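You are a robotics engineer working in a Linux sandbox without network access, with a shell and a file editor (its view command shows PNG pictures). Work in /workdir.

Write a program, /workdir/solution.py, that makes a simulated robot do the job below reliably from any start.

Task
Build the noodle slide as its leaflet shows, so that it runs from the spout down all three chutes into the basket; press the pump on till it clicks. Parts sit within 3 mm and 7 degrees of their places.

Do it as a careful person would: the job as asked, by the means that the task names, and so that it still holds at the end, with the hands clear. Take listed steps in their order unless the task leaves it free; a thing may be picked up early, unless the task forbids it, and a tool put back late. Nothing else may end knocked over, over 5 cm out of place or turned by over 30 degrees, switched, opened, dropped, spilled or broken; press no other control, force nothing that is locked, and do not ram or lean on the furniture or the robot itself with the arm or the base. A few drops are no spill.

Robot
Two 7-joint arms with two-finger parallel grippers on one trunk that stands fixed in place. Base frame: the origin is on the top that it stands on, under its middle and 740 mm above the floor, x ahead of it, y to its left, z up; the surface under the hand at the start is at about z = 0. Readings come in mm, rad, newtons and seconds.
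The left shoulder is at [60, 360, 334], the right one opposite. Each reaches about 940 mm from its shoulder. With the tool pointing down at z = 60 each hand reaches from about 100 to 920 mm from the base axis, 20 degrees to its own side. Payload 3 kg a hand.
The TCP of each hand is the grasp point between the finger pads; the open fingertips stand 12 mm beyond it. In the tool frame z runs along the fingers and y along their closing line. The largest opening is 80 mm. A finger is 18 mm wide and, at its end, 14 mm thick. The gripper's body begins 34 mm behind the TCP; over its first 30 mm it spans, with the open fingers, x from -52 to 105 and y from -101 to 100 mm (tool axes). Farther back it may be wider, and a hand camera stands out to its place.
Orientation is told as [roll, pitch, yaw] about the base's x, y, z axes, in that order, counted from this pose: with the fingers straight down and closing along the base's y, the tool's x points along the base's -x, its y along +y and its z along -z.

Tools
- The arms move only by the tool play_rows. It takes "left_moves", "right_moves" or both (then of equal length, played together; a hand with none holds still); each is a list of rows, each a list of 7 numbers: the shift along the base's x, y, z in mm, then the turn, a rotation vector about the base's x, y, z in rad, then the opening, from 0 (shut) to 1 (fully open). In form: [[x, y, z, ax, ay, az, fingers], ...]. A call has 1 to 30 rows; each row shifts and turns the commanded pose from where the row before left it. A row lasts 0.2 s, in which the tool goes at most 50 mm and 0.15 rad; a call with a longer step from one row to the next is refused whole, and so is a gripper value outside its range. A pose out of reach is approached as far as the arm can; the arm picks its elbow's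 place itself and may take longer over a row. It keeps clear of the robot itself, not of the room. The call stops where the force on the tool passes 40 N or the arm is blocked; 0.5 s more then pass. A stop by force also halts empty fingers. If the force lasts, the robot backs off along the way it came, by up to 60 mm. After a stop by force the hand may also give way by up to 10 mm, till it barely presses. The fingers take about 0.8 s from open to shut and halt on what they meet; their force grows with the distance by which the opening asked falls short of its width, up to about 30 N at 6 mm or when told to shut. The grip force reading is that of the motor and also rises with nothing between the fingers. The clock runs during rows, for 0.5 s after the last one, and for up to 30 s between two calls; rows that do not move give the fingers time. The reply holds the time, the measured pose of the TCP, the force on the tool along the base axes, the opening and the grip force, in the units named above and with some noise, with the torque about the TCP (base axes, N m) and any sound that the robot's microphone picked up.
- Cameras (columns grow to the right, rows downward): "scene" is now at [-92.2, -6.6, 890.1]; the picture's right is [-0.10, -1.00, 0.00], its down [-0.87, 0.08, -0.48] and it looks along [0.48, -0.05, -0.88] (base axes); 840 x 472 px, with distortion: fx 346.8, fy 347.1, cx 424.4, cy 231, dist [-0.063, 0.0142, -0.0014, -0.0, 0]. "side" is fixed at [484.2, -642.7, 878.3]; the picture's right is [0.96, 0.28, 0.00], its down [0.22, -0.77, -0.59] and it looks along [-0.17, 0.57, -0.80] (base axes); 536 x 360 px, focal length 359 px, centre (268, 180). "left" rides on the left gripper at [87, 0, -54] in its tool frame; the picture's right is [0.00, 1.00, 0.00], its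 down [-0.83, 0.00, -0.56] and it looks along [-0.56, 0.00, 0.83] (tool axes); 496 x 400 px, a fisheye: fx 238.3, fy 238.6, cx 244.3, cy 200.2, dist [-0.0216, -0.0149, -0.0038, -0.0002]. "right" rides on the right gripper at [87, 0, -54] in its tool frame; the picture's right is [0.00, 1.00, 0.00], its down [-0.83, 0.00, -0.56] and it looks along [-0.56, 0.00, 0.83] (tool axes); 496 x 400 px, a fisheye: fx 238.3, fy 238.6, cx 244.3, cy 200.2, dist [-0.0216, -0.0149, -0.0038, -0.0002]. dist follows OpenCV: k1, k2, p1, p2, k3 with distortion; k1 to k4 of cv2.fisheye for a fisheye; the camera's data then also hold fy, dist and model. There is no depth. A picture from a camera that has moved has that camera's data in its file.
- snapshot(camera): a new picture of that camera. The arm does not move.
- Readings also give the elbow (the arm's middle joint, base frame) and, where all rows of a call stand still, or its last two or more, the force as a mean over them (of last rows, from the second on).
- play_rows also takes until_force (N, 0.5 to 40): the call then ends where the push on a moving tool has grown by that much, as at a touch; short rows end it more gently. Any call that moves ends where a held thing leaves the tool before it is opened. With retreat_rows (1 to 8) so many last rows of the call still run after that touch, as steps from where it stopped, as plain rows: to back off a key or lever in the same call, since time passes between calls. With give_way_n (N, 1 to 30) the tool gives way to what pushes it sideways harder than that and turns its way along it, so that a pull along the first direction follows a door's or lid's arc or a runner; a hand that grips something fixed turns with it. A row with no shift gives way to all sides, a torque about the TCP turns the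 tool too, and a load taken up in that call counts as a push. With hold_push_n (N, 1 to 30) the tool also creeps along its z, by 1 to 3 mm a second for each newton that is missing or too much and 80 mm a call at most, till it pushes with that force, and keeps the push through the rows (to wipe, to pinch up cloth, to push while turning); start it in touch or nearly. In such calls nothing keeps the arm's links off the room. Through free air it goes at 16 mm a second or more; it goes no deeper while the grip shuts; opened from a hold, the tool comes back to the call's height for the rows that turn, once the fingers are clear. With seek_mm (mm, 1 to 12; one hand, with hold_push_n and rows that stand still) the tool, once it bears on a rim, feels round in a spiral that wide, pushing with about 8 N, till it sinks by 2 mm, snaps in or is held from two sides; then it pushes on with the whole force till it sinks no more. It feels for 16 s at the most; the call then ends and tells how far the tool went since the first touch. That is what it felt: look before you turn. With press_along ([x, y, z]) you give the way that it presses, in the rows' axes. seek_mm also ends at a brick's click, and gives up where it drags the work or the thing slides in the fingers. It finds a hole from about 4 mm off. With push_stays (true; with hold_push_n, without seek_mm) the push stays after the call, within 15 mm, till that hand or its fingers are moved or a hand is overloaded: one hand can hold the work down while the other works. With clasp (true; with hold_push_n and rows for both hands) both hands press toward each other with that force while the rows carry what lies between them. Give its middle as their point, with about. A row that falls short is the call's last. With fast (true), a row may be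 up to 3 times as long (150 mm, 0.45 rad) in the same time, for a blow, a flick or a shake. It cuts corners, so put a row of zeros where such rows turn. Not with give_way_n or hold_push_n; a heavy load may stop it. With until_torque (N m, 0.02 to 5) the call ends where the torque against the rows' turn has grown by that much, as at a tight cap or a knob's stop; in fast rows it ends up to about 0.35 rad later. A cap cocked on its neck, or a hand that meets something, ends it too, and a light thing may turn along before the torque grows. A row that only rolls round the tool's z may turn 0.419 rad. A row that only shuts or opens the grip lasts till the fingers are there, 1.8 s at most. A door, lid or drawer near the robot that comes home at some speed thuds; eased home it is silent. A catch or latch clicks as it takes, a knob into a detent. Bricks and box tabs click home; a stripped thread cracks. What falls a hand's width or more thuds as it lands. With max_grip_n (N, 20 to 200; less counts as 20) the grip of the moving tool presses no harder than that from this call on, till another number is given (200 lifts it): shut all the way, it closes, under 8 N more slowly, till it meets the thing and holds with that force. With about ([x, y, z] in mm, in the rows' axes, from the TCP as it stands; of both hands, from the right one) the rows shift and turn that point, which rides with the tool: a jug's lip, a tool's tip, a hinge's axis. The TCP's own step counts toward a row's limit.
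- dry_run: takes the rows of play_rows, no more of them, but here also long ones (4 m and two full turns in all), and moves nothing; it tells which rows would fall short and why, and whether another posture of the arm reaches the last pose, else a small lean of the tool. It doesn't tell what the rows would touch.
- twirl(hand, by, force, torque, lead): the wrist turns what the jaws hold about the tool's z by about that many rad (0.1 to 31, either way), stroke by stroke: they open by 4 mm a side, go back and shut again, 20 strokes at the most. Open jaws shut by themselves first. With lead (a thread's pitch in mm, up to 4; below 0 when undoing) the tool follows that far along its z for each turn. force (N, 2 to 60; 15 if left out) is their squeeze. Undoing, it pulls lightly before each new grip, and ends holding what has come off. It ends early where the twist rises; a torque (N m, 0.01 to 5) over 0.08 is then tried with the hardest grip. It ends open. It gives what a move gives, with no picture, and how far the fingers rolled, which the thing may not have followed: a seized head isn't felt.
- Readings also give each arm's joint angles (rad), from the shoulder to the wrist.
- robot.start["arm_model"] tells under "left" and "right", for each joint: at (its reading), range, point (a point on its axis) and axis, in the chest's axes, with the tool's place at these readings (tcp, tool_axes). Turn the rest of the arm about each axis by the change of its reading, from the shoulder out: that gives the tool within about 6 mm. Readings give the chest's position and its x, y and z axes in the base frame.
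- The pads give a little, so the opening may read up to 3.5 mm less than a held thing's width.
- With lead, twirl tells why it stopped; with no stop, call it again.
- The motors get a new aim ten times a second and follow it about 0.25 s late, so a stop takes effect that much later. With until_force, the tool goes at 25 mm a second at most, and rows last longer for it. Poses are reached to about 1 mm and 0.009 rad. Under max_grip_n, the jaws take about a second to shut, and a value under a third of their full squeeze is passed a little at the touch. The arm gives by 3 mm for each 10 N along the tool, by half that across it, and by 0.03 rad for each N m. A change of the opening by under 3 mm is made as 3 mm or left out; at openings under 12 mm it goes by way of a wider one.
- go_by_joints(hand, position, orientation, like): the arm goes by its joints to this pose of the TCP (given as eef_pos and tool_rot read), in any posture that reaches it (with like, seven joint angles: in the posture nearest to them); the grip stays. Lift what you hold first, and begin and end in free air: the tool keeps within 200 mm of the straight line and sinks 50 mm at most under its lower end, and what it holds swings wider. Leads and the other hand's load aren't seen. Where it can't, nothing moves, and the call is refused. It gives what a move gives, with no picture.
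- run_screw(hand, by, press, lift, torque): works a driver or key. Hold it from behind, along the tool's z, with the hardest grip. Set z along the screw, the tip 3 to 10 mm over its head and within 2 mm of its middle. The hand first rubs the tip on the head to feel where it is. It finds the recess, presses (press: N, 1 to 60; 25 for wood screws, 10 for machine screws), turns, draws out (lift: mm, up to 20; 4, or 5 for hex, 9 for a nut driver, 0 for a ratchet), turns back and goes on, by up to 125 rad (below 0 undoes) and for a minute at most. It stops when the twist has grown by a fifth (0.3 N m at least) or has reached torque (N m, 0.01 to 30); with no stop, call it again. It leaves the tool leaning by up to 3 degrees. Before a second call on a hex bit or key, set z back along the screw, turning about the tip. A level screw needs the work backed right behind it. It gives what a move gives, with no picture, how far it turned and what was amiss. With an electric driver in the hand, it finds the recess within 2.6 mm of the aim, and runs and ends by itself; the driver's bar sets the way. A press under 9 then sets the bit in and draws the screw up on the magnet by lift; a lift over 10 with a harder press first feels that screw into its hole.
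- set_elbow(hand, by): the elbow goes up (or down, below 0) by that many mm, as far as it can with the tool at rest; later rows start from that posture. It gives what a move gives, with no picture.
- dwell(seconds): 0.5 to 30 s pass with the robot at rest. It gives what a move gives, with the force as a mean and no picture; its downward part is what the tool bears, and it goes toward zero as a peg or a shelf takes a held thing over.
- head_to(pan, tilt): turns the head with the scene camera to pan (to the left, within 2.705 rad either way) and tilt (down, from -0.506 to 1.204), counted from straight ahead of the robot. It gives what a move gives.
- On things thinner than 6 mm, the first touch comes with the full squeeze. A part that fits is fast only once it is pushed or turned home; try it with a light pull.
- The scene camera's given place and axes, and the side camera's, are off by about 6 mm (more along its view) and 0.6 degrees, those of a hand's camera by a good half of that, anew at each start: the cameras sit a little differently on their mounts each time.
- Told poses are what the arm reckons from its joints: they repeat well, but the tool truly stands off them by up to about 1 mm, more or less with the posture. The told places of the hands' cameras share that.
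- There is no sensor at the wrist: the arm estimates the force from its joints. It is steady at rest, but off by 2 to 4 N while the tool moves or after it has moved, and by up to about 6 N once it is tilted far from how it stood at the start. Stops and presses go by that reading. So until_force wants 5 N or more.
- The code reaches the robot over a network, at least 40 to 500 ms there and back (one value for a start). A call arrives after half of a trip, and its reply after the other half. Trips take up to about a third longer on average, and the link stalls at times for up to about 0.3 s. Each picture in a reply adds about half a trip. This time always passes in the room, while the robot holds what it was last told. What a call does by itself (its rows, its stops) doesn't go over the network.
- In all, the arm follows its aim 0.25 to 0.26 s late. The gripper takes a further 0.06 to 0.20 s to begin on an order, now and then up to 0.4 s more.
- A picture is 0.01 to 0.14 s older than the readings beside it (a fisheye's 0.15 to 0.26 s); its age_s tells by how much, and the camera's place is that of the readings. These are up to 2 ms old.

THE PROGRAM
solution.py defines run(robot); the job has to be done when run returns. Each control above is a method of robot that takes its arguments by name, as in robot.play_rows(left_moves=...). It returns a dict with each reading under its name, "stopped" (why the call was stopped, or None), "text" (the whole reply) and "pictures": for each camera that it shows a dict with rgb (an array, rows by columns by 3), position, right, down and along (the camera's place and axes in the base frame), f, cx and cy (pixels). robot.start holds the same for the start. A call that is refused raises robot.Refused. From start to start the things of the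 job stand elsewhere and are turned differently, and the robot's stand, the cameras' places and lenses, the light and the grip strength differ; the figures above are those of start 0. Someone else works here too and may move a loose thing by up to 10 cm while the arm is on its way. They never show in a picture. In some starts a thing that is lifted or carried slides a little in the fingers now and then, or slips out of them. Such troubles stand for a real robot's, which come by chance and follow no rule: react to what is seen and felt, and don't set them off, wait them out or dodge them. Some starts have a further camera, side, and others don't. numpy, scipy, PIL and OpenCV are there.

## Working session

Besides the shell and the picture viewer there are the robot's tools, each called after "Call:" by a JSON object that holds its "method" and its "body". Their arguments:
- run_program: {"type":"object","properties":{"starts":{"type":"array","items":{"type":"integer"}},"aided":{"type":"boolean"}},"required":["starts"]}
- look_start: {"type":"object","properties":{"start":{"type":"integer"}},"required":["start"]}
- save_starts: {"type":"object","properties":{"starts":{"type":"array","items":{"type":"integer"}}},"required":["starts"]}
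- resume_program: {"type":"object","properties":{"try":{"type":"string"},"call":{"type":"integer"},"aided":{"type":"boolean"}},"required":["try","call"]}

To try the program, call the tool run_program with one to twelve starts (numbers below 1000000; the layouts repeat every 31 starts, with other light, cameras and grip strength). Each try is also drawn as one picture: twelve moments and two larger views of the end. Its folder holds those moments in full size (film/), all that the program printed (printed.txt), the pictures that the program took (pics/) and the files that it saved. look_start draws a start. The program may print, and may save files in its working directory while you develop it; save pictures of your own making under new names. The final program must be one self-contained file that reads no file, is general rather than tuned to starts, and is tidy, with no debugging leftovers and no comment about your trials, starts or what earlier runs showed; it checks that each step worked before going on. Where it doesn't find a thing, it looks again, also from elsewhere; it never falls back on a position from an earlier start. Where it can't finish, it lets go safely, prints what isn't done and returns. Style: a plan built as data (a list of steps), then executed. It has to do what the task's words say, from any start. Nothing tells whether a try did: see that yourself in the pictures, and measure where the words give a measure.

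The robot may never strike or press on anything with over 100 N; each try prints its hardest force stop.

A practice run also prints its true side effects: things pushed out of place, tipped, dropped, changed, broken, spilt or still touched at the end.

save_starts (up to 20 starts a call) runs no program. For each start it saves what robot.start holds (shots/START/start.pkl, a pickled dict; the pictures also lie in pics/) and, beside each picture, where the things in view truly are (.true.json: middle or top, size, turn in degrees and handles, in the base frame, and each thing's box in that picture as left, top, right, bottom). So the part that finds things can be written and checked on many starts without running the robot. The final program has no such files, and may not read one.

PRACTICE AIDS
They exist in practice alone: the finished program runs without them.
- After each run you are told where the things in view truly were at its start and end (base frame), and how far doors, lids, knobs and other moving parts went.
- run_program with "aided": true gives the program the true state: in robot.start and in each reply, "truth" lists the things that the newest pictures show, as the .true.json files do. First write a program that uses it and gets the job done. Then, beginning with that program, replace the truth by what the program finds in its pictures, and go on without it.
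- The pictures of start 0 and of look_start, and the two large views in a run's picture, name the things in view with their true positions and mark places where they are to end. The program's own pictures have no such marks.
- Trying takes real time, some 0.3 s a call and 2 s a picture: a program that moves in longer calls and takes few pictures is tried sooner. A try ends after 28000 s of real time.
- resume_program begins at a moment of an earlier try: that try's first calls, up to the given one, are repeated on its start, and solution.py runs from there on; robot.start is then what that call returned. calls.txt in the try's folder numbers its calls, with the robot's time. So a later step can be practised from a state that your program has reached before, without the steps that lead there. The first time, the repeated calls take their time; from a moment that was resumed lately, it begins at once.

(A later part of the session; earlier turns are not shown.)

View /workdir/tmp/a.png

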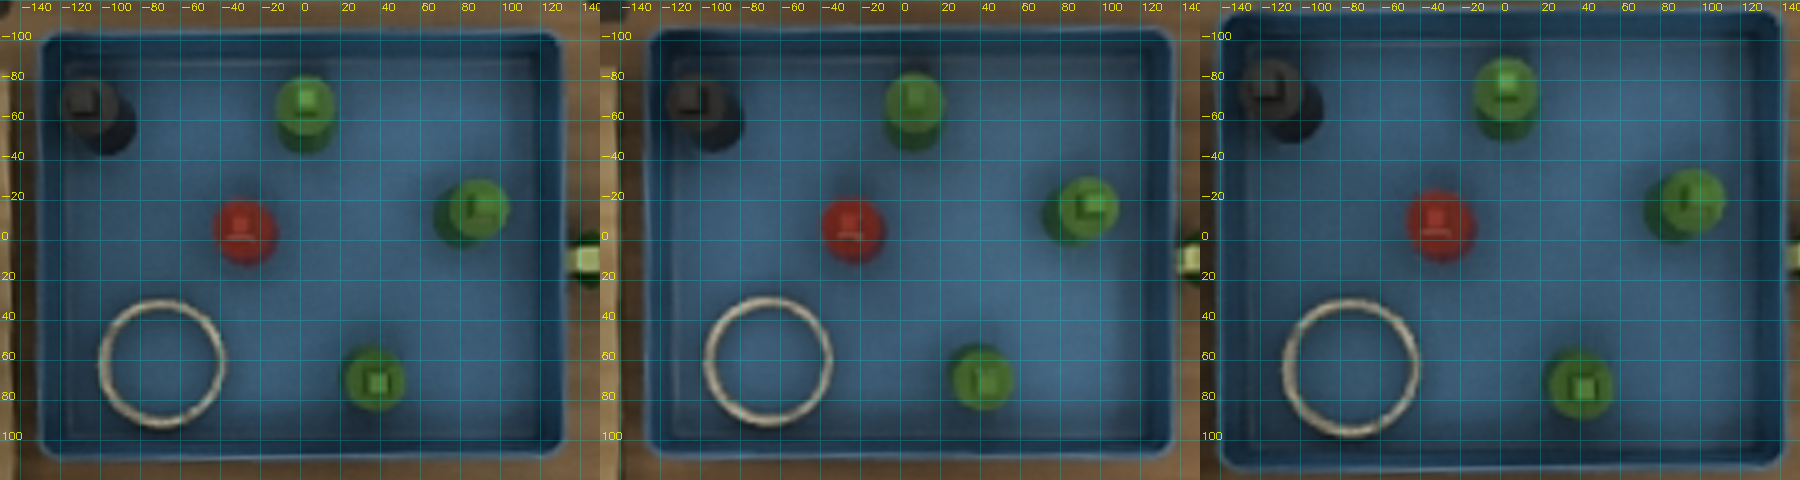

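```bash
cd /workdir; ls; ls src runs; wc -l src/*.py *.py; cat src/a_geometry.py
```

```text
dev.py
exp1.py
exp2.py
explib.py
pics
runs
shapes_dev.py
shots
solution.py
src
start0
t1.py
t2.py
tmp
tools.py
runs:
003_start0
004_start0
005_start30
006_start6
007_start30

src:
a_geometry.py
b_shapes.py
b_tkinds.py
c_arm.py
d_views.py
e_fit.py
   97 src/a_geometry.py
  104 src/b_shapes.py
   24 src/b_tkinds.py
  130 src/c_arm.py
  104 src/d_views.py
  138 src/e_fit.py
   18 dev.py
   29 exp1.py
   44 exp2.py
   38 explib.py
   59 shapes_dev.py
  300 solution.py
   16 t1.py
    6 t2.py
   44 tools.py
 1151 total
import itertools
from dataclasses import dataclass, field

import cv2
import numpy as np
from scipy import ndimage
from scipy.spatial import cKDTree
from scipy.spatial.transform import Rotation

# ---------------------------------------------------------------------------
# Geometry. Lengths are in mm; a pose is a 4 x 4 matrix.
# ---------------------------------------------------------------------------

X, Y, Z = np.eye(3)
FINGERS_DOWN = np.diag([-1.0, 1.0, -1.0, 1.0])


def unit(v):
    return v / (np.linalg.norm(v, axis=-1, keepdims=True) + 1e-12)


def shift(*offset):
    T = np.eye(4)
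    T[:3, 3] = np.ravel(offset)
    return T


def spin(vector):
    """The pose that turns by a rotation vector."""
    T = np.eye(4)
    T[:3, :3] = cv2.Rodrigues(np.array(vector, float))[0]
    return T


def turn(axis, degrees):
    return spin(unit(np.asarray(axis, float)) * np.radians(degrees))


def frame(x, z, origin):
    """The pose with this z axis, and an x axis as near to x as can be."""
    z = unit(np.asarray(z, float))
    y = unit(np.cross(z, x))
    T = shift(origin)
    T[:3, :3] = np.column_stack([np.cross(y, z), y, z])
    return T


def inv(T):
    return np.linalg.inv(T)


def apply(T, points):
    return np.asarray(points) @ T[:3, :3].T + T[:3, 3]


def place_of(T):
    return T[:3, 3]


def nudged(T, step):
    """The pose shifted by step[:3] and turned by step[3:] about its origin."""
    return shift(place_of(T) + step[:3]) @ spin(step[3:]) @ shift(-place_of(T)) @ T


def step_between(A, B):
    """The step that nudges A onto B."""
    vector = Rotation.from_matrix(B[:3, :3] @ A[:3, :3].T).as_rotvec()
    return np.concatenate([place_of(B) - place_of(A), vector])


def gap_between(A, B):
    """Distance in mm and angle in degrees between two poses."""
    step = step_between(A, B)
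    return np.linalg.norm(step[:3]), np.degrees(np.linalg.norm(step[3:]))


def poses_between(A, B, mm, rad):
    """Evenly spaced poses after A, up to B."""
    step = step_between(A, B)
    count = int(max(np.linalg.norm(step[:3]) / mm, np.linalg.norm(step[3:]) / rad)) + 1
    return [nudged(A, step * (i + 1) / count) for i in range(count)]


def yaw_of(T):
    return np.degrees(np.arctan2(T[1, 0] - T[0, 1], T[0, 0] + T[1, 1]))


def tilt_of(T):
    return np.degrees(np.arccos(np.clip(T[2, 2], -1, 1)))


def upright(x, y, z, yaw):
    return shift(x, y, z) @ turn(Z, yaw)


def wrap(angle, period=360.0):
    return (angle + period / 2) % period - period / 2
```

```bash
cd /workdir; cat src/b_shapes.py src/b_tkinds.py src/c_arm.py
```

```text
# ---------------------------------------------------------------------------
# Shapes of the parts. Each has its origin in the middle of its foot, z up.
# ---------------------------------------------------------------------------

PEG_HALF, PEG_LENGTH = 6.0, 14.0


class Mesh:
    """Sheets of quads, with samples along their edges (to fit) and on their faces (to collide)."""

    def __init__(self, *sheets, spacing=2.5):
        triangles, edges, skin = [], [], []
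        for grid in sheets:
            a, b, c, d = grid[:-1, :-1], grid[:-1, 1:], grid[1:, 1:], grid[1:, :-1]
            normals = unit(np.cross(c - a, d - b))
            triangles += [np.stack(t, axis=2).reshape(-1, 3, 3) for t in ((a, b, c), (a, c, d))]
            rings = np.concatenate([normals[:1], normals, normals[-1:]])
            closed = np.allclose(grid[:, 0], grid[:, -1])
            ends = (normals[:, -1:], normals[:, :1]) if closed else (normals[:, :1], normals[:, -1:])
            columns = np.concatenate([ends[0], normals, ends[1]], axis=1)
            last = -1 if closed else None
            edges += [np.stack([grid[:, :-1], grid[:, 1:], rings[:-1], rings[1:]], axis=2).reshape(-1, 4, 3),
                      np.stack([grid[:-1], grid[1:], columns[:, :-1], columns[:, 1:]], axis=2)[:, :last].reshape(-1, 4, 3)]
            for quad in np.stack([a, b, c, d], axis=2).reshape(-1, 4, 3):
                sides = np.linalg.norm(quad - np.roll(quad, -1, axis=0), axis=1)
                s, t = (np.linspace(0, 1, int(max(sides[i], sides[i + 2]) / spacing) + 2) for i in (0, 1))
                s, t = s[:, None, None], t[None, :, None]
                skin.append(((1 - t) * ((1 - s) * quad[0] + s * quad[1])
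                             + t * ((1 - s) * quad[3] + s * quad[2])).reshape(-1, 3))
        triangles = np.concatenate(triangles)
        normals = np.cross(triangles[:, 1] - triangles[:, 0], triangles[:, 2] - triangles[:, 0])
        solid = np.linalg.norm(normals, axis=1) > 1e-6
        self.triangles, self.normals = triangles[solid], unit(normals[solid])
        self._sample_edges(np.concatenate(edges), spacing)
        self.skin = thinned(np.concatenate(skin), spacing)
        self.corners = np.unique(self.triangles.reshape(-1, 3).round(3), axis=0)
        self.middle = (self.corners.min(axis=0) + self.corners.max(axis=0)) / 2
        self.radius = np.linalg.norm(self.corners - self.middle, axis=1).max()

    def _sample_edges(self, edges, spacing):
        length = np.linalg.norm(edges[:, 1] - edges[:, 0], axis=1)
        bend = np.sum(edges[:, 2] * edges[:, 3], axis=1)
        keep = (length > 0.1) & (bend < 0.9999)
        edges, length, bend = edges[keep], length[keep], bend[keep]
        count = np.maximum(np.round(length / spacing), 1).astype(int)
        index = np.repeat(np.arange(len(edges)), count)
        along = np.concatenate([(np.arange(n) + 0.5) / n for n in count])[:, None]
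        self.edge_points = edges[index, 0] * (1 - along) + edges[index, 1] * along
        self.edge_spans = ((edges[:, 1] - edges[:, 0]) / count[:, None])[index]
        self.edge_faces = edges[index, 2:]
        self.edge_sharp = bend[index] < 0.8

    def depth(self, eye, rays):
        """How far unit rays from the eye go till they meet the mesh (inf where they miss)."""
        corners = self.triangles - eye
        offsets = np.sum(corners[:, 0] * self.normals, axis=1)
        facing = offsets < 0
        corners, offsets, normals = corners[facing], offsets[facing], self.normals[facing]
        sides = np.cross(corners, np.roll(corners, -1, axis=1)).astype(np.float32)
        single = rays.astype(np.float32)
        ray, face = np.nonzero((single @ sides[:, 0].T <= 0) & (single @ sides[:, 1].T <= 0)
                               & (single @ sides[:, 2].T <= 0))
        depth = np.full(len(rays), np.inf)
        np.minimum.at(depth, ray, np.abs(offsets[face] / (np.sum(rays[ray] * normals[face], axis=1) - 1e-9)))
        return depth


def thinned(points, spacing):
    """One of the points from each cube of this size."""
    return points[np.unique(np.floor(points / spacing).astype(int), axis=0, return_index=True)[1]]


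def lathe(profile, sides=24, sweep=(0, 360)):
    """A profile of (radius, height), listed with the solid on its left, turned about z."""
    radius, height = np.transpose(profile)[:, :, None]
    angle = np.radians(np.linspace(*sweep, sides + 1))
    return np.stack(np.broadcast_arrays(radius * np.cos(angle), radius * np.sin(angle), height), axis=2)


def square(profile):
    """Like lathe, with a square section; the profile gives half widths."""
    return lathe([(r * np.sqrt(2), z) for r, z in profile], 4, (45, 405))


def tray(half_x, half_y, profile):
    """Like lathe, drawn out to a rectangle with round corners."""
    quarters = [lathe(profile, 3, (90 * k, 90 * k + 90)) + [sx * half_x, sy * half_y, 0]
                for k, (sx, sy) in enumerate([(1, 1), (-1, 1), (-1, -1), (1, -1)])]
    return np.concatenate(quarters + [quarters[0][:, :1]], axis=1)


def peg(z, half=PEG_HALF, length=PEG_LENGTH):
    return square([(half, z), (half, z + length - 1.5), (half - 1.5, z + length), (0, z + length)])


def trough(start, end, outer, inner):
    """The lower half of a pipe that runs along x."""
    angle = np.radians(np.linspace(180, 360, 13))
    arc = np.column_stack([np.zeros(13), np.cos(angle), np.sin(angle)])
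    section = np.concatenate([arc * outer, arc[::-1] * inner, arc[:1] * outer])
    core = np.concatenate([arc, arc[::-1], arc[:1]]) * (outer + inner) / 2
    return np.stack([core + X * start, section + X * start, section + X * end, core + X * end])


@dataclass(eq=False)
class Kind:
    name: str
    colour: str
    mesh: Mesh


def ramp(value, low, high):
    return np.clip((value - low) / (high - low), 0, 1)


def colour_maps(rgb):
    r, g, b = np.moveaxis(np.log(cv2.GaussianBlur(rgb, (0, 0), 0.6) + 8), -1, 0)
    red, blue = r - g, b - g
    light = g - np.median(g)
    return {"green": ramp(red, 0.1, -0.02) * ramp(blue, -0.15, -0.3),
            "blue": ramp(blue - red, 0.2, 0.5) * ramp(blue, -0.05, 0.1),
            "red": ramp(red, 0.6, 0.9),
            "yellow": ramp(blue, -0.7, -1.0) * ramp(red, 0.1, 0.2) * ramp(red, 0.6, 0.5),
            "dark": ramp(light, -0.3, -0.6) * ramp(np.abs(red - blue), 0.45, 0.25),
            "straw": ramp(blue - red, -0.8, -1.1),
            "none": np.zeros_like(red)}


# ---------------------------------------------------------------------------
# The robot's own shape and kinematics
# ---------------------------------------------------------------------------

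MAX_OPENING = 80.0
CAMERA_ON_TOOL = frame(Y, [-0.56, 0.0, 0.83], [87.0, 0.0, -54.0])

# Boxes in the tool frame, as (lowest corner, highest corner).
PALM_BOXES = np.array([
    [[-20, -101, -60], [20, 101, -34]],
    [[-30, -102, -110], [30, 102, -52]],
    [[-52, -19, -83], [-28, 19, -44]],
    [[-46, -46, -250], [46, 46, -105]],
    [[-32, -92, -162], [32, 100, -105]],
    [[28, -7, -98], [84, 7, -66]],
    [[75, -15, -82], [112, 15, -46]],
], float)


def finger_boxes(opening):
    half = opening / 2
    one = np.array([[[-9, half, -7], [9, half + 14.5, 12]],
                    [[-10, half + 3, -17], [10, half + 21, -7]],
                    [[-10.5, half + 2, -35], [10.5, half + 26.5, -17]]])
    other = one.copy()
    other[:, :, 1] = -one[:, ::-1, 1]
    return np.concatenate([one, other])


class Arm:
    """Kinematics of one arm, for many postures at once, and balls that enclose its links."""

    def __init__(self, start, side):
        model = start["arm_model"][side]
        chest = shift(start["chest position"])
        chest[:3, :3] = np.transpose(start["chest axes"])
        self.at = np.array(model["at"])
        self.low, self.high = np.transpose(model["range"])
        self.points = apply(chest, model["point"])
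        self.axes = unit(np.array(model["axis"]) @ chest[:3, :3].T)
        self.tool = chest @ frame(model["tool_axes"][0], model["tool_axes"][2], model["tcp"])
        self.shoulder = self.points[1]
        self.sense = np.sign(self.axes[0, 2])
        self.twists = np.zeros((7, 4, 4))
        self.twists[:, :3, :3] = np.cross(np.eye(3), self.axes[:, None])
        self.twists[:, :3, 3] = np.cross(self.points, self.axes)
        self._enclose_links()

    def _enclose_links(self):
        _, shoulder, bend, elbow, wrist, _, flange = self.points
        _, pitch2, _, pitch4, roll5, pitch6, _ = self.axes
        upper = unit(bend - shoulder)
        fore = roll5 * np.sign(roll5 @ (wrist - elbow))
        along = self.tool[:3, 2]
        balls = [(0, shoulder - Z * d, 62) for d in (280, 220, 160, 100)]
        balls += [(0, shoulder - pitch2 * d, 60) for d in (20, 75)]
        balls += [(1, shoulder + pitch2 * d, 60) for d in (20, 75)]
        balls += [(1, shoulder + upper * d, 60) for d in (110, 170)]
        balls += [(2, bend - upper * d, 57) for d in (90, 40)]
        balls += [(2, elbow + pitch4 * d, 55) for d in (15, 60)]
        balls += [(3, elbow - pitch4 * d, 55) for d in (15, 60)]
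        balls += [(3, wrist - fore * d, 58) for d in (330, 280)]
        balls += [(4, wrist - fore * a + pitch6 * b, r) for a, b, r in
                  ((220, 0, 60), (175, 45, 50), (120, 80, 36), (70, 88, 36), (0, 45, 58), (0, 78, 54))]
        balls += [(5, wrist, 52), (5, flange - along * 100, 52), (5, flange - along * 140, 52)]
        balls += [(6, flange - along * 40, 48)]
        self.ball_link = np.array([b[0] for b in balls])
        self.ball_centre = np.array([[*b[1], 1.0] for b in balls])
        self.ball_radius = np.array([b[2] for b in balls], float)

    def links(self, q):
        """How each link has moved since the model's readings: (postures, 7, 4, 4)."""
        angle = (np.atleast_2d(q) - self.at)[:, :, None, None]
        moved = np.eye(4) + np.sin(angle) * self.twists + (1 - np.cos(angle)) * (self.twists @ self.twists)
        for i in range(1, 7):
            moved[:, i] = moved[:, i - 1] @ moved[:, i]
        return moved

    def tools(self, q):
        return self.links(q)[:, 6] @ self.tool

    def balls(self, q):
        return (self.links(q)[:, self.ball_link, :3] @ self.ball_centre[:, :, None])[..., 0]

    def solve(self, q, goals, rounds):
        """Least joint motion from q towards tool poses; also tells which were reached."""
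        q = np.array(np.atleast_2d(q), float)
        lever = 250.0
        for k in range(rounds + 1):
            moved = self.links(q)
            tool = moved[:, 6] @ self.tool
            twist = Rotation.from_matrix(goals[..., :3, :3] @ tool[:, :3, :3].transpose(0, 2, 1)).as_rotvec()
            error = np.hstack([(goals[..., :3, 3] - tool[:, :3, 3]) / lever, twist])
            size = np.linalg.norm(error, axis=1, keepdims=True)
            if k == rounds or size.max() < 1e-3:
                break
            axes = (moved[:, :, :3, :3] @ self.axes[:, :, None])[..., 0]
            points = (moved[:, :, :3, :3] @ self.points[:, :, None])[..., 0] + moved[:, :, :3, 3]
            J = np.concatenate([np.cross(axes, tool[:, None, :3, 3] - points) / lever, axes], axis=2)
            error *= np.minimum(1, 0.5 / (size + 1e-9))
            for _ in range(2):
                normal = J.transpose(0, 2, 1) @ J + 2e-3 * np.eye(6)
                step = (J @ np.linalg.solve(normal, error[:, :, None]))[..., 0]
                pinned = ((q >= self.high) & (step > 0)) | ((q <= self.low) & (step < 0))
                if not pinned.any():
                    break
                J = J * ~pinned[:, :, None]
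            q = np.clip(q + step, self.low, self.high)
        return q, size[:, 0] < 5e-3

    def postures(self, goals, swings=(0.0, -0.6, 0.6, -1.2, 1.2)):
        """Postures with the elbow swung to either side: (goals, swings, 7), and which reach."""
        goals = np.repeat(np.reshape(goals, (-1, 4, 4)), len(swings), axis=0)
        swing = np.resize(swings, len(goals))
        flange = goals[:, :3, 3] - 200 * goals[:, :3, 2] - self.shoulder
        bearing = np.arctan2(flange[:, 1], flange[:, 0])
        far = np.clip((np.hypot(flange[:, 0], flange[:, 1]) - 300) / 450, 0, 1)
        yaw = np.arctan2(-goals[:, 1, 0] - goals[:, 0, 1], goals[:, 1, 1] - goals[:, 0, 0])
        middle = (self.low[6] + self.high[6]) / 2
        roll = middle + wrap(self.sense * (bearing - yaw) - middle, 2 * np.pi)
        seeds = np.column_stack([self.sense * bearing + 0.9 * swing, 0.2 + 0.6 * far + 0.3 * np.abs(swing),
                                 -swing, 2.6 - 1.3 * far, 0.7 * swing, np.full(len(goals), 1.0), roll])
        q, reached = self.solve(np.clip(seeds, self.low, self.high), goals, 30)
        return q.reshape(-1, len(swings), 7), reached.reshape(-1, len(swings))

    def slack(self, q):
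        """How far the tightest joint is from its end, in rad."""
        return np.minimum(q - self.low, self.high - q).min(axis=-1)
```

```bash
cd /workdir; cat src/d_views.py src/e_fit.py; cat dev.py tools.py
```

```text
# ---------------------------------------------------------------------------
# Pictures
# ---------------------------------------------------------------------------

def sample(image, pixels):
    """The image's values at fractional pixels, of any array shape."""
    flat = np.asarray(pixels, np.float32).reshape(-1, 2)
    width = 4096
    padded = np.resize(flat, (len(flat) // width + 1, width, 2)) if len(flat) > width else flat[None]
    values = cv2.remap(image, padded, None, cv2.INTER_LINEAR, borderMode=cv2.BORDER_REPLICATE)
    return values.reshape(-1, *image.shape[2:])[:len(flat)].reshape(pixels.shape[:-1] + image.shape[2:])


def box_depth(eye, rays, boxes):
    """How far unit rays go till they meet one of the boxes."""
    depth = np.full(len(rays), np.inf)
    for box in boxes:
        reach = (box - eye)[:, None] / (rays + 1e-9)
        enter, leave = reach.min(axis=0).max(axis=1), reach.max(axis=0).min(axis=1)
        depth = np.where((enter < leave) & (enter > 0), np.minimum(depth, enter), depth)
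    return depth


def ball_depth(eye, rays, centres, radii):
    """How far unit rays go till they meet one of the balls."""
    offsets = centres - eye
    along = rays @ offsets.T
    inside = radii ** 2 - np.sum(offsets ** 2, axis=1) + along ** 2
    met = (inside > 0) & (along > 0)
    return np.where(met, along - np.sqrt(np.abs(inside)), np.inf).min(axis=1, initial=np.inf)


class View:
    """A picture, where it was taken from, and what the robot itself hides in it."""

    def __init__(self, picture, mount, tool=None, opening=MAX_OPENING, balls=None):
        self.rgb = np.asarray(picture["rgb"], np.float32)
        self.told = frame(picture["right"], picture["along"], picture["position"])
        self.mount, self.tool = mount, tool
        self.focal = np.array([picture["f"], picture.get("fy", picture["f"])])
        self.centre = np.array([picture["cx"], picture["cy"]])
        self.fisheye = picture.get("model") == "fisheye"
        self.distortion = np.array(picture.get("dist", np.zeros(5)), float)
        self.opening, self.balls = opening, balls
        self.colours = colour_maps(self.rgb)
        self._robot_depth = None

    @property
    def pose(self):
        return self.told @ self.mount

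    @property
    def eye(self):
        return place_of(self.pose)

    def pixels(self, points):
        pose = self.pose
        x, y, z = np.moveaxis((points - place_of(pose)) @ pose[:3, :3], -1, 0)
        k = self.distortion
        if self.fisheye:
            r = np.hypot(x, y) + 1e-9
            t = np.arctan2(r, z)
            t2 = np.minimum(t * t, 1.7)
            scale = t * (1 + t2 * (k[0] + t2 * (k[1] + t2 * (k[2] + t2 * k[3])))) / r
            u, v = x * scale, y * scale
        else:
            a, b = x / np.maximum(z, 1.0), y / np.maximum(z, 1.0)
            r2 = np.minimum(a * a + b * b, 4.0)
            scale = 1 + r2 * (k[0] + r2 * (k[1] + r2 * k[4]))
            u = a * scale + 2 * k[2] * a * b + k[3] * (r2 + 2 * a * a)
            v = b * scale + 2 * k[3] * a * b + k[2] * (r2 + 2 * b * b)
        return np.stack([u, v], axis=-1) * self.focal + self.centre

    def rays(self, pixels):
        """Unit rays through pixels, in the base frame."""
        matrix = np.array([[self.focal[0], 0, self.centre[0]], [0, self.focal[1], self.centre[1]], [0, 0, 1]])
        undistort = cv2.fisheye.undistortPoints if self.fisheye else cv2.undistortPoints
        flat = undistort(np.asarray(pixels, float).reshape(-1, 1, 2), matrix, self.distortion)[:, 0]
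        return unit(np.column_stack([flat, np.ones(len(flat))])) @ self.pose[:3, :3].T

    def _depth_of_robot(self):
        height, width = self.rgb.shape[:2]
        grid = np.stack(np.meshgrid(np.arange(0, width, 3), np.arange(0, height, 3)), axis=-1)
        rays = self.rays(grid)
        depth = np.full(len(rays), np.inf)
        if self.balls is not None:
            depth = ball_depth(self.eye, rays, *self.balls)
        if self.tool is not None:
            boxes = np.concatenate([PALM_BOXES[:3], finger_boxes(self.opening)])
            depth = np.minimum(depth, box_depth(apply(inv(self.tool), self.eye), rays @ self.tool[:3, :3], boxes))
        depth = np.minimum(depth, 1e5).reshape(grid.shape[:2]).astype(np.float32)
        if self.fisheye:
            depth[np.linalg.norm(grid - self.centre, axis=-1) > 1.0 * self.focal[0]] = 0
        depth[[0, -1]] = depth[:, [0, -1]] = 0
        return cv2.erode(depth, np.ones((3, 3)))

    def shows(self, points, pixels):
        """Which points are in the picture and not behind the robot."""
        if self._robot_depth is None:
            self._robot_depth = self._depth_of_robot()
        cell = np.clip(np.round(pixels / 3).astype(int), 0, np.array(self._robot_depth.shape[::-1]) - 1)
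        return np.linalg.norm(points - self.eye, axis=-1) < self._robot_depth[cell[..., 1], cell[..., 0]]


# ---------------------------------------------------------------------------
# Fitting a shape's edges to pictures
# ---------------------------------------------------------------------------

@dataclass(eq=False)
class Thing:
    kind: "Kind"
    pose: np.ndarray
    seated: bool = False

    @property
    def middle(self):
        return apply(self.pose, self.kind.mesh.middle)


def hidden_by(things, eye, points):
    """Which points lie behind one of the things."""
    distance = np.linalg.norm(points - eye, axis=1)
    rays = (points - eye) / distance[:, None]
    hidden = np.zeros(len(points), bool)
    for thing in things:
        offset, radius = thing.middle - eye, thing.kind.mesh.radius
        along = rays @ offset
        near = (offset @ offset - along ** 2 < radius ** 2) & (along - radius < distance) & ~hidden
        if near.any():
            depth = thing.kind.mesh.depth(apply(inv(thing.pose), eye), rays[near] @ thing.pose[:3, :3])
            hidden[near] = depth < distance[near] - 2.0
    return hidden


@dataclass
class Edges:
    """A thing's visible edge samples in one view, and where the picture has edges near them."""
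    points: np.ndarray
    across: np.ndarray      # px that a sample moves across its edge for a shift of 1 mm
    length: np.ndarray      # px of edge that it stands for
    offset: np.ndarray      # px to the edge in the picture
    merit: np.ndarray


def match_edges(view, thing, others, reach):
    """Looks up to reach px to both sides of each visible edge sample."""
    mesh, pose, eye = thing.kind.mesh, thing.pose, view.eye
    own_eye = apply(inv(pose), eye)
    facing = np.einsum("nkj,nj->nk", mesh.edge_faces, mesh.edge_points - own_eye) < 0
    index = np.flatnonzero((facing[:, 0] != facing[:, 1]) | (facing[:, 0] & mesh.edge_sharp))
    stride = len(index) // 300 + 1
    index = index[::stride]
    points = apply(pose, mesh.edge_points[index])
    shown = view.shows(points, view.pixels(points))
    index, points = index[shown], points[shown]
    distance = np.linalg.norm(points - eye, axis=1)
    rays = (mesh.edge_points[index] - own_eye) / distance[:, None]
    across = np.cross(rays, mesh.edge_spans[index])
    length = np.linalg.norm(across, axis=1) * stride * view.focal[0] / distance
    across = unit(across) * np.sign(np.sum(across * mesh.edge_faces[index].sum(axis=1), axis=1))[:, None]
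    beside = unit(rays + across * 1.5 / view.focal[0])
    depth = mesh.depth(own_eye, np.concatenate([unit(rays + across * 1e-4), beside])).reshape(2, -1)
    keep = (depth[0] > distance - 1.5) & ~hidden_by(others, eye, points)
    if keep.sum() < 8:
        return None
    points, distance, length, outline = points[keep], distance[keep], length[keep], np.isinf(depth[1, keep])
    across = across[keep] @ pose[:3, :3].T
    middle = view.pixels(points)
    stroke = view.pixels(points + across * (distance / view.focal[0])[:, None]) - middle
    steps = np.arange(-reach - 2, reach + 2.1, 0.5)
    line = middle[:, None] + stroke[:, None] * steps[:, None]
    rgb, match = sample(view.rgb, line), sample(view.colours[thing.kind.colour], line)
    slope = np.linalg.norm(rgb[:, 5:-3] - rgb[:, 3:-5], axis=2)
    contrast = slope / (rgb[:, 4:-4].mean(axis=2) + 40)
    drop = (match[:, :-8] + match[:, 2:-6] - match[:, 6:-2] - match[:, 8:]) / 2
    merit = contrast / (contrast + 0.15) * np.where(outline[:, None], 0.7 + 0.6 * drop, 0.7)
    peak = (slope[:, 1:-1] >= slope[:, :-2]) & (slope[:, 1:-1] > slope[:, 2:])
    merit = merit[:, 1:-1] * peak
    steps = steps[5:-5]
    best = np.argmax(merit * (1 - 0.5 * (steps / reach) ** 2), axis=1)
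    row = np.arange(len(best))
    before, at, after = (slope[row, best + k] for k in range(3))
    offset = steps[best] + np.clip(0.25 * (after - before) / (2 * at - before - after + 1e-6), -0.3, 0.3)
    return Edges(points, across * (view.focal[0] / distance)[:, None], length, offset, merit[row, best])


def stiffness(pose, about, sigmas):
    """Weights that tie a pose to a guess: three sigmas in mm, three in degrees, along the axes of about."""
    lever = np.cross(np.eye(3), place_of(about) - place_of(pose))
    rows = np.block([[np.eye(3), -lever], [np.zeros((3, 3)), np.eye(3)]])
    rows = np.kron(np.eye(2), about[:3, :3].T) @ rows
    rows /= (np.array(sigmas) * np.repeat([1, np.pi / 180], 3))[:, None]
    return rows.T @ rows


def fit(things, views, others=(), reaches=(4, 3, 2, 2), ties=None, mounts=()):
    """Moves the things (and the camera mounts that are given) till their edges meet those in the views.

    ties maps a thing to a pose that is guessed for it and the stiffness of that guess."""
    size = 6 * (len(things) + len(mounts))
    for reach in reaches:
        rows, offsets, weights = [np.zeros((0, size))], [np.zeros(0)], [np.zeros(0)]
        for (i, thing), view in itertools.product(enumerate(things), views):
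            edges = match_edges(view, thing, [t for t in (*things, *others) if t is not thing], reach)
            if edges is None:
                continue
            J = np.zeros((len(edges.points), size))
            J[:, 6 * i:6 * i + 6] = np.hstack([edges.across, np.cross(edges.points - place_of(thing.pose), edges.across)])
            for k, mount in enumerate(mounts, len(things)):
                if mount is view.mount:
                    axes = view.pose[:3, :3]
                    J[:, 6 * k:6 * k + 6] = -np.hstack([edges.across @ axes, np.cross(edges.points - view.eye, edges.across) @ axes])
            rows.append(J)
            offsets.append(edges.offset)
            weights.append(edges.merit * edges.length / max(1.0, edges.length.sum() / 250))
        J, offset, weight = np.concatenate(rows), np.concatenate(offsets), np.concatenate(weights)
        tied = np.diag(np.resize([0.05] * 3 + [20.0] * 3, size))
        pull = np.zeros(size)
        guesses = [(thing.pose, *(ties or {}).get(thing, (thing.pose, np.zeros((6, 6))))) for thing in things]
        guesses += [(mount, np.eye(4), stiffness(mount, mount, [3] * 3 + [0.4] * 3)) for mount in mounts]
        for k, (now, guess, stiff) in enumerate(guesses):
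            tied[6 * k:6 * k + 6, 6 * k:6 * k + 6] += stiff
            pull[6 * k:6 * k + 6] = stiff @ step_between(now, guess)
        step = np.zeros(size)
        for tolerance in (0.7 * reach, 0.4 * reach, 0.25 * reach):
            w = weight / (1 + ((offset - J @ step) / tolerance) ** 2)
            step = np.linalg.solve(J.T @ (J * w[:, None]) + tied, J.T @ (w * offset) + pull)
        for k, thing in enumerate(things):
            thing.pose = nudged(thing.pose, step[6 * k:6 * k + 6])
        for k, mount in enumerate(mounts, len(things)):
            mount[:] = mount @ nudged(np.eye(4), step[6 * k:6 * k + 6])


def edge_support(thing, views, others=()):
    """How well the pictures bear out the thing's edges, from 0 to about 0.7; None where it isn't in view."""
    found = [e for e in (match_edges(v, thing, others, 2) for v in views) if e is not None]
    if not found:
        return None
    return (sum(np.sum(e.length * e.merit / (1 + (e.offset / 0.7) ** 2)) for e in found)
            / sum(e.length.sum() for e in found))
import glob,time,sys
for f in sorted(glob.glob('/workdir/src/[a-w]_*.py')): exec(compile(open(f).read(),f,'exec'))
import tools
from tools import save,grid,up,log,load,pickle
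np.set_printoptions(precision=2,suppress=True,linewidth=200)
_S=load(0);ARMS={h:Arm(_S,h) for h in('left','right')}
def tool_of(s,h):
    T=shift(s[h+'_eef_pos']);T[:3,:3]=Rotation.from_euler('xyz',s[h+'_tool_rot']).as_matrix();return T@FINGERS_DOWN
def mkviews(L,mounts=None):
    mounts=mounts or {c:np.eye(4) for c in('left','right','scene','side')};V=[]
    for l in L:
        s=l['state'];c=l['cam'];C=[];R=[]
        for h,A in ARMS.items():
            k=A.ball_link<(4 if h==c else 9)
            C.append(A.balls(s[h+'_joint angles'])[0][k]);R.append(A.ball_radius[k])
        v=View(l['pic'],mounts[c],tool_of(s,c) if c in ARMS else None,s.get(c+'_grip_width',80),(np.concatenate(C),np.concatenate(R)))
        v.cam=c;v.tag=l['tag'];V.append(v)
    return V,mounts
import pickle, json, numpy as np, cv2, glob, os
def load(s): return pickle.load(open(f'/workdir/shots/{s}/start.pkl','rb'))
def truth(s):
    out={}
    for f in glob.glob(f'/workdir/shots/{s}/pics/*.true.json'):
        for t in json.load(open(f))['things']:
            out[(t['name'],tuple(t['centre']))]=t
    return sorted(out.values(),key=lambda t:t['name'])
def save(name,img): cv2.imwrite('/workdir/tmp/'+name,img[:,:,::-1] if img.ndim==3 else img)
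def grid(ims,n):
    h=max(i.shape[0] for i in ims); w=max(i.shape[1] for i in ims)
    rows=(len(ims)+n-1)//n
    G=np.zeros((rows*h,n*w,3),np.uint8)
    for k,i in enumerate(ims):
        if i.ndim==2: i=np.dstack([i]*3)
        G[k//n*h:k//n*h+i.shape[0],k%n*w:k%n*w+i.shape[1]]=i
    return G
def up(i,f): return cv2.resize(i,None,fx=f,fy=f,interpolation=cv2.INTER_CUBIC)
from explib import rpy2R
def proj(P,W):
    W=np.asarray(W,float)-P['position']
    x=W@P['right'];y=W@P['down'];z=W@P['along'];k=P.get('dist',np.zeros(5))
    if P.get('model')=='fisheye':
        r=np.hypot(x,y)+1e-9;t=np.arctan2(r,z);t2=t*t
        s=t*(1+t2*(k[0]+t2*(k[1]+t2*(k[2]+t2*k[3]))))/r
        a,b=x*s,y*s
    else:
        a=x/z;b=y/z;r2=a*a+b*b;s=1+r2*(k[0]+r2*(k[1]+r2*k[4]))
        a,b=a*s+2*k[2]*a*b+k[3]*(r2+2*a*a),b*s+k[2]*(r2+2*b*b)+2*k[3]*a*b
    return np.stack([a*P['f']+P['cx'],b*P.get('fy',P['f'])+P['cy']],-1)
def planeview(P,o,u,v,ur,vr,res=.5,step=20,gain=1):
    us=np.arange(ur[0],ur[1],res);vs=np.arange(vr[0],vr[1],res)
    W=o+us[None,:,None]*np.array(u)+vs[:,None,None]*np.array(v)
    m=proj(P,W).astype('f4');im=cv2.remap(P['rgb'],m[...,0],m[...,1],cv2.INTER_CUBIC)
    im=np.clip(im*float(gain),0,255).astype('u1')
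    if step:
      ov=im.copy()
      for a in np.arange(np.ceil(ur[0]/step)*step,ur[1],step):
        c=int((a-ur[0])/res);cv2.line(ov,(c,0),(c,9999),(0,255,255),1);cv2.putText(im,str(int(a)),(c+1,10),0,.35,(255,255,0))
      for a in np.arange(np.ceil(vr[0]/step)*step,vr[1],step):
        c=int((a-vr[0])/res);cv2.line(ov,(0,c),(9999,c),(0,255,255),1);cv2.putText(im,str(int(a)),(1,c-1),0,.35,(255,255,0))
      im=cv2.addWeighted(im,.8,ov,.2,0)
    return im
def log(n): return pickle.load(open(glob.glob(f'/workdir/runs/{n:03d}_*')[0]+'/log.pkl','rb'))
```

```bash
cd /workdir; cat shapes_dev.py exp2.py exp1.py
```

```text
from dev import *
def m_basin(p):
    sh=[tray(p['hx']-p['cr'],p['hy']-p['cr'],[(p['cr']-p['tp'],0),(p['cr'],p['h']),(p['cr']-p['w'],p['h']),(p['cr']-p['w']-p['tp'],p['fl']),(0,p['fl'])])]
    for n in('k','r','g1','g2','g3'):
        o=np.array([p[n+'u'],p[n+'v'],0])
        sh+=[lathe([(p['pr'],p['fl']),(p['pr'],p['ph']),(0,p['ph'])])+o,peg(p['ph'],p['pg'],p['pl'])+o]
    a=np.radians(np.arange(-90,271,45))
    sh.append(lathe(np.c_[p['rr']+p['rt']*np.cos(a),p['rz']+p['rt']*np.sin(a)],32)+[p['ru'+'x'],p['rvx'],0])
    return Mesh(*sh,spacing=4)
PB=dict(hx=135,hy=110,cr=12,tp=2,h=28,w=3,fl=3,pr=15,ph=36,pg=6,pl=14,rr=32,rt=2.5,rz=7,ku=-105,kv=66,ru=-30,rv=0,g1u=45,g1v=-66,g2u=88,g2v=15,g3u=3,g3v=66,rux=-72,rvx=-66)
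def overlay(view,things,f=2,crop=None):
    im=up(np.clip(view.rgb,0,255).astype('u1'),f);allp=[]
    for t in things:
        e=match_edges(view,t,[o for o in things if o is not t],2)
        if e is None: continue
        P=(view.pixels(e.points)+.5)*f-.5;allp.append(P)
        for (x,y),o,m in zip(P,e.offset,e.merit):
            cv2.circle(im,(int(round(x)),int(round(y))),1 if f>2 else 0,(0,255,255) if abs(o)<.8 and m>.15 else (255,0,255),-1)
    if crop:
        c=(view.pixels(crop[0].middle)*f).astype(int);r=crop[1]*f
        im=cv2.getRectSubPix(im,(2*r,2*r),(float(c[0]),float(c[1])))
    return im[::-1,::-1].copy()
def fitshape(maker,p,free,groups,reaches,colour,lam=1.):
    """groups: (things,views,others,tie function) ; solves shape parameters with poses"""
    for reach in reaches:
        base=maker(p);kind=Kind('x',colour,base)
        D=[]
        for k in free:
            m2=maker({**p,k:p[k]+.05})
            d,i=cKDTree(m2.edge_points).query(base.edge_points);dd=(m2.edge_points[i]-base.edge_points)/.05;dd[d>.2]=0;D.append(dd)
        D=np.array(D);tree=cKDTree(base.edge_points);n=len(free);G=len(groups)
        Js=[];O=[];W=[];H0=np.eye(n+6*G)*1e-2;g0=np.zeros(n+6*G);H0[:n,:n]=np.eye(n)*lam
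        for gi,(t,views,others,tie) in enumerate(groups):
            t.kind=kind
            for v in views:
                e=match_edges(v,t,others,reach)
                if e is None: continue
                idx=tree.query(apply(inv(t.pose),e.points))[1]
                J=np.zeros((len(idx),n+6*G));J[:,:n]=np.einsum('knj,nj->nk',D[:,idx],e.across@t.pose[:3,:3])
                J[:,n+6*gi:n+6*gi+6]=np.hstack([e.across,np.cross(e.points-place_of(t.pose),e.across)])
                Js.append(J);O.append(e.offset);W.append(e.merit*e.length)
            s=slice(n+6*gi,n+6*gi+6);H0[s,s]+=np.diag([0,0,0,100,100,100.])
            if tie: gs,st=tie(t);H0[s,s]+=st;g0[s]=st@step_between(t.pose,gs)
        J,o,w0=map(np.concatenate,(Js,O,W));st=np.zeros(n+6*G)
        for tol in(.7,.4,.25):
            w=w0/(1+((o-J@st)/(tol*reach))**2);st=np.linalg.solve(J.T@(J*w[:,None])+H0,J.T@(w*o)+g0)
        for i,k in enumerate(free): p[k]=float(p[k]+st[i])
        for gi,g in enumerate(groups): g[0].pose=nudged(g[0].pose,st[n+6*gi:n+6*gi+6])
    for g in groups: g[0].kind=Kind('x',colour,maker(p))
    print({k:round(v,2) for k,v in p.items()})
def stand(z,sz=.02,sxy=1e3): 
    def f(t):
        g=upright(*place_of(t.pose)[:2],z,yaw_of(t.pose));return g,stiffness(t.pose,g,[sxy,sxy,sz,.01,.01,1e3])
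    return f
def tri(views,pix):
    A=np.zeros((3,3));b=np.zeros(3)
    for v,p in zip(views,pix):
        r=v.rays(np.array([p],float))[0];M=np.eye(3)-np.outer(r,r);A+=M;b+=M@v.eye
    return np.linalg.solve(A,b)
import pickle,time
def rpy(T): return Rotation.from_matrix((T@FINGERS_DOWN)[:3,:3]).as_euler('xyz')
def viewpoint(target,dist,yaw,elev):
    R=turn(Z,yaw)@turn(Y,elev-56)@FINGERS_DOWN
    cam=R@CAMERA_ON_TOOL
    return shift(np.array(target)-cam[:3,2]*dist-cam[:3,3])@R
class E:
    def __init__(s,robot):
        s.r=robot;s.v=0;s.last=robot.start;s.A={h:Arm(robot.start,h) for h in('left','right')};s.log=[];s.g={'left':1,'right':1}
    def T(s,h):
        T=shift(s.last[h+'_eef_pos']);T[:3,:3]=Rotation.from_euler('xyz',s.last[h+'_tool_rot']).as_matrix();return T@FINGERS_DOWN
    def jump(s,h,T):
        q,ok=s.A[h].postures(T);q=q[0];ok=ok[0]
        cost=np.abs(q[:,2])*.3-np.minimum(s.A[h].slack(q),.3)*3+100*~ok
        if not ok.any(): print('unreachable',place_of(T));return False
        q=q[np.argmin(cost)];t0=s.last['time']
        try: s.last=s.r.go_by_joints(hand=h,position=place_of(T).tolist(),orientation=rpy(T).tolist(),like=q.tolist())
        except s.r.Refused as e: print('REFUSED',e);return False
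        0 and print('jump',h,place_of(T).round(),'dt %.1f'%(s.last['time']-t0),np.round(gap_between(s.T(h),T),2),(np.array(s.last[h+'_joint angles'])-q).round(2),s.last['stopped'])
        return True
    def line(s,h,T,mm=40,rad=.14,pad=1,g=None,**k):
        if g is not None: s.g[h]=g
        P=[s.T(h)]+poses_between(s.T(h),T,mm,rad)
        rows=[[*map(float,step_between(a,b)),s.g[h]] for a,b in zip(P,P[1:])]+[[0]*6+[s.g[h]]]*pad
        while rows:
            s.last=s.r.play_rows(**{h+'_moves':rows[:30]},**k);rows=rows[30:]
            if s.last['stopped']: print('STOP',s.last['stopped'][:110]);break
        if s.v: print('line',h,place_of(T).round(1),'err',step_between(T,s.T(h))[:3].round(1),'F',s.last[h+'_wrist_force'],'w',s.last[h+'_grip_width'])
    def snap(s,c,tag=''):
        r=s.r.snapshot(camera=c)
        s.log.append(dict(tag=tag,cam=c,pic=r['pictures'][c],truth=r.get('truth'),state={k:v for k,v in s.last.items() if k not in('pictures','truth')}))
        return r
    def done(s): pickle.dump(s.log,open('log.pkl','wb'))
def survey(e):
    tr=e.r.start['truth'];b=np.array([t for t in tr if 'basin' in t['name']][0]['centre'])
    def park(h,s): return shift(400,s*max(430,s*b[1]+400),450)@FINGERS_DOWN
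    for h,s in(('left',1),('right',-1)): e.jump(h,park(h,s))
    e.last=e.r.head_to(pan=float(np.arctan2(b[1],b[0]+90)),tilt=1.1)
    e.snap('scene','survey')
    for h,s in(('left',1),('right',-1)):
        cy=b[1]+s*310
        for a in (((330,cy,20),340,-s*150,60),(b,260,-s*75,60),(b,200,0,70),(b,380,0,85),(b,260,s*60,60),((350,cy+s*50,20),340,s*60,58),((430,cy,20),340,0,62),((300,cy,20),380,0,90)):
            if e.jump(h,viewpoint(*a)): e.snap(h,'survey')
        e.jump(h,park(h,s))
def show(e,h,T,g,tag,z0,**k):
    s=1 if h=='left' else -1;o='right' if s>0 else 'left'
    up=shift(0,0,200)@T
    e.jump(h,up);e.line(h,shift(0,0,70)@T,g=g);e.line(h,T,mm=15);e.line(h,T,g=0,pad=4,**k)
    print(tag,'width',e.last[h+'_grip_width'],e.last[h+'_gripper_force'])
    e.line(h,up,mm=25);e.snap(h,tag+' held')
    D=shift(420,0,330)@turn(X,-s*90)@turn(Z,-s*90)@FINGERS_DOWN
    e.jump(h,D)
    c=apply(D,[0,0,z0])
    e.jump(o,viewpoint(c,170,0,90));e.snap(o,tag+' side')
    e.jump(o,viewpoint(c+[0,-s*120,0],220,s*90,40))
    e.jump(o,viewpoint(c+[0,-s*20,0],140,s*90,12));e.snap(o,tag+' bottom')
    e.jump(o,shift(400,-s*430,450)@FINGERS_DOWN)
    e.jump(h,up);e.line(h,shift(0,0,40)@T);e.line(h,shift(0,0,.5)@T,mm=8);e.line(h,shift(0,0,.5)@T,g=g,pad=3);e.line(h,up)
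    e.jump(h,shift(400,s*430,450)@FINGERS_DOWN)
def run(robot):
    e=E(robot);survey(e)
    show(e,'right',upright(522,-380,30,-60)@FINGERS_DOWN,.85,'dish',15)
    show(e,'right',upright(369,-262,40,0)@FINGERS_DOWN,.6,'joint',10)
    show(e,'left',upright(412,424,33,2)@FINGERS_DOWN,.6,'spout',10)
    show(e,'left',upright(359,256,48,90)@FINGERS_DOWN,.7,'chute',15)
    e.jump('right',viewpoint([376,-402,28],200,0,90));e.snap('right','pump')
    e.jump('right',viewpoint([376,-402,28],230,200,50));e.snap('right','pump')
    e.v=1
    T=upright(500,-150,250,0)@FINGERS_DOWN
    e.jump('right',T)
    for dd in ([.5,0,0],[.5,0,0],[.5,0,0],[-.5,0,0],[-.5,0,0],[0,.3,0],[0,.3,0],[0,.3,0],[0,0,-.5],[0,0,-.5],[0,0,0],[0,0,0]):
        e.last=robot.play_rows(right_moves=[dd+[0,0,0,1]]);print(dd,e.last['right_eef_pos'],e.last['right_tool_rot'],e.last['time'])
    e.done()
```

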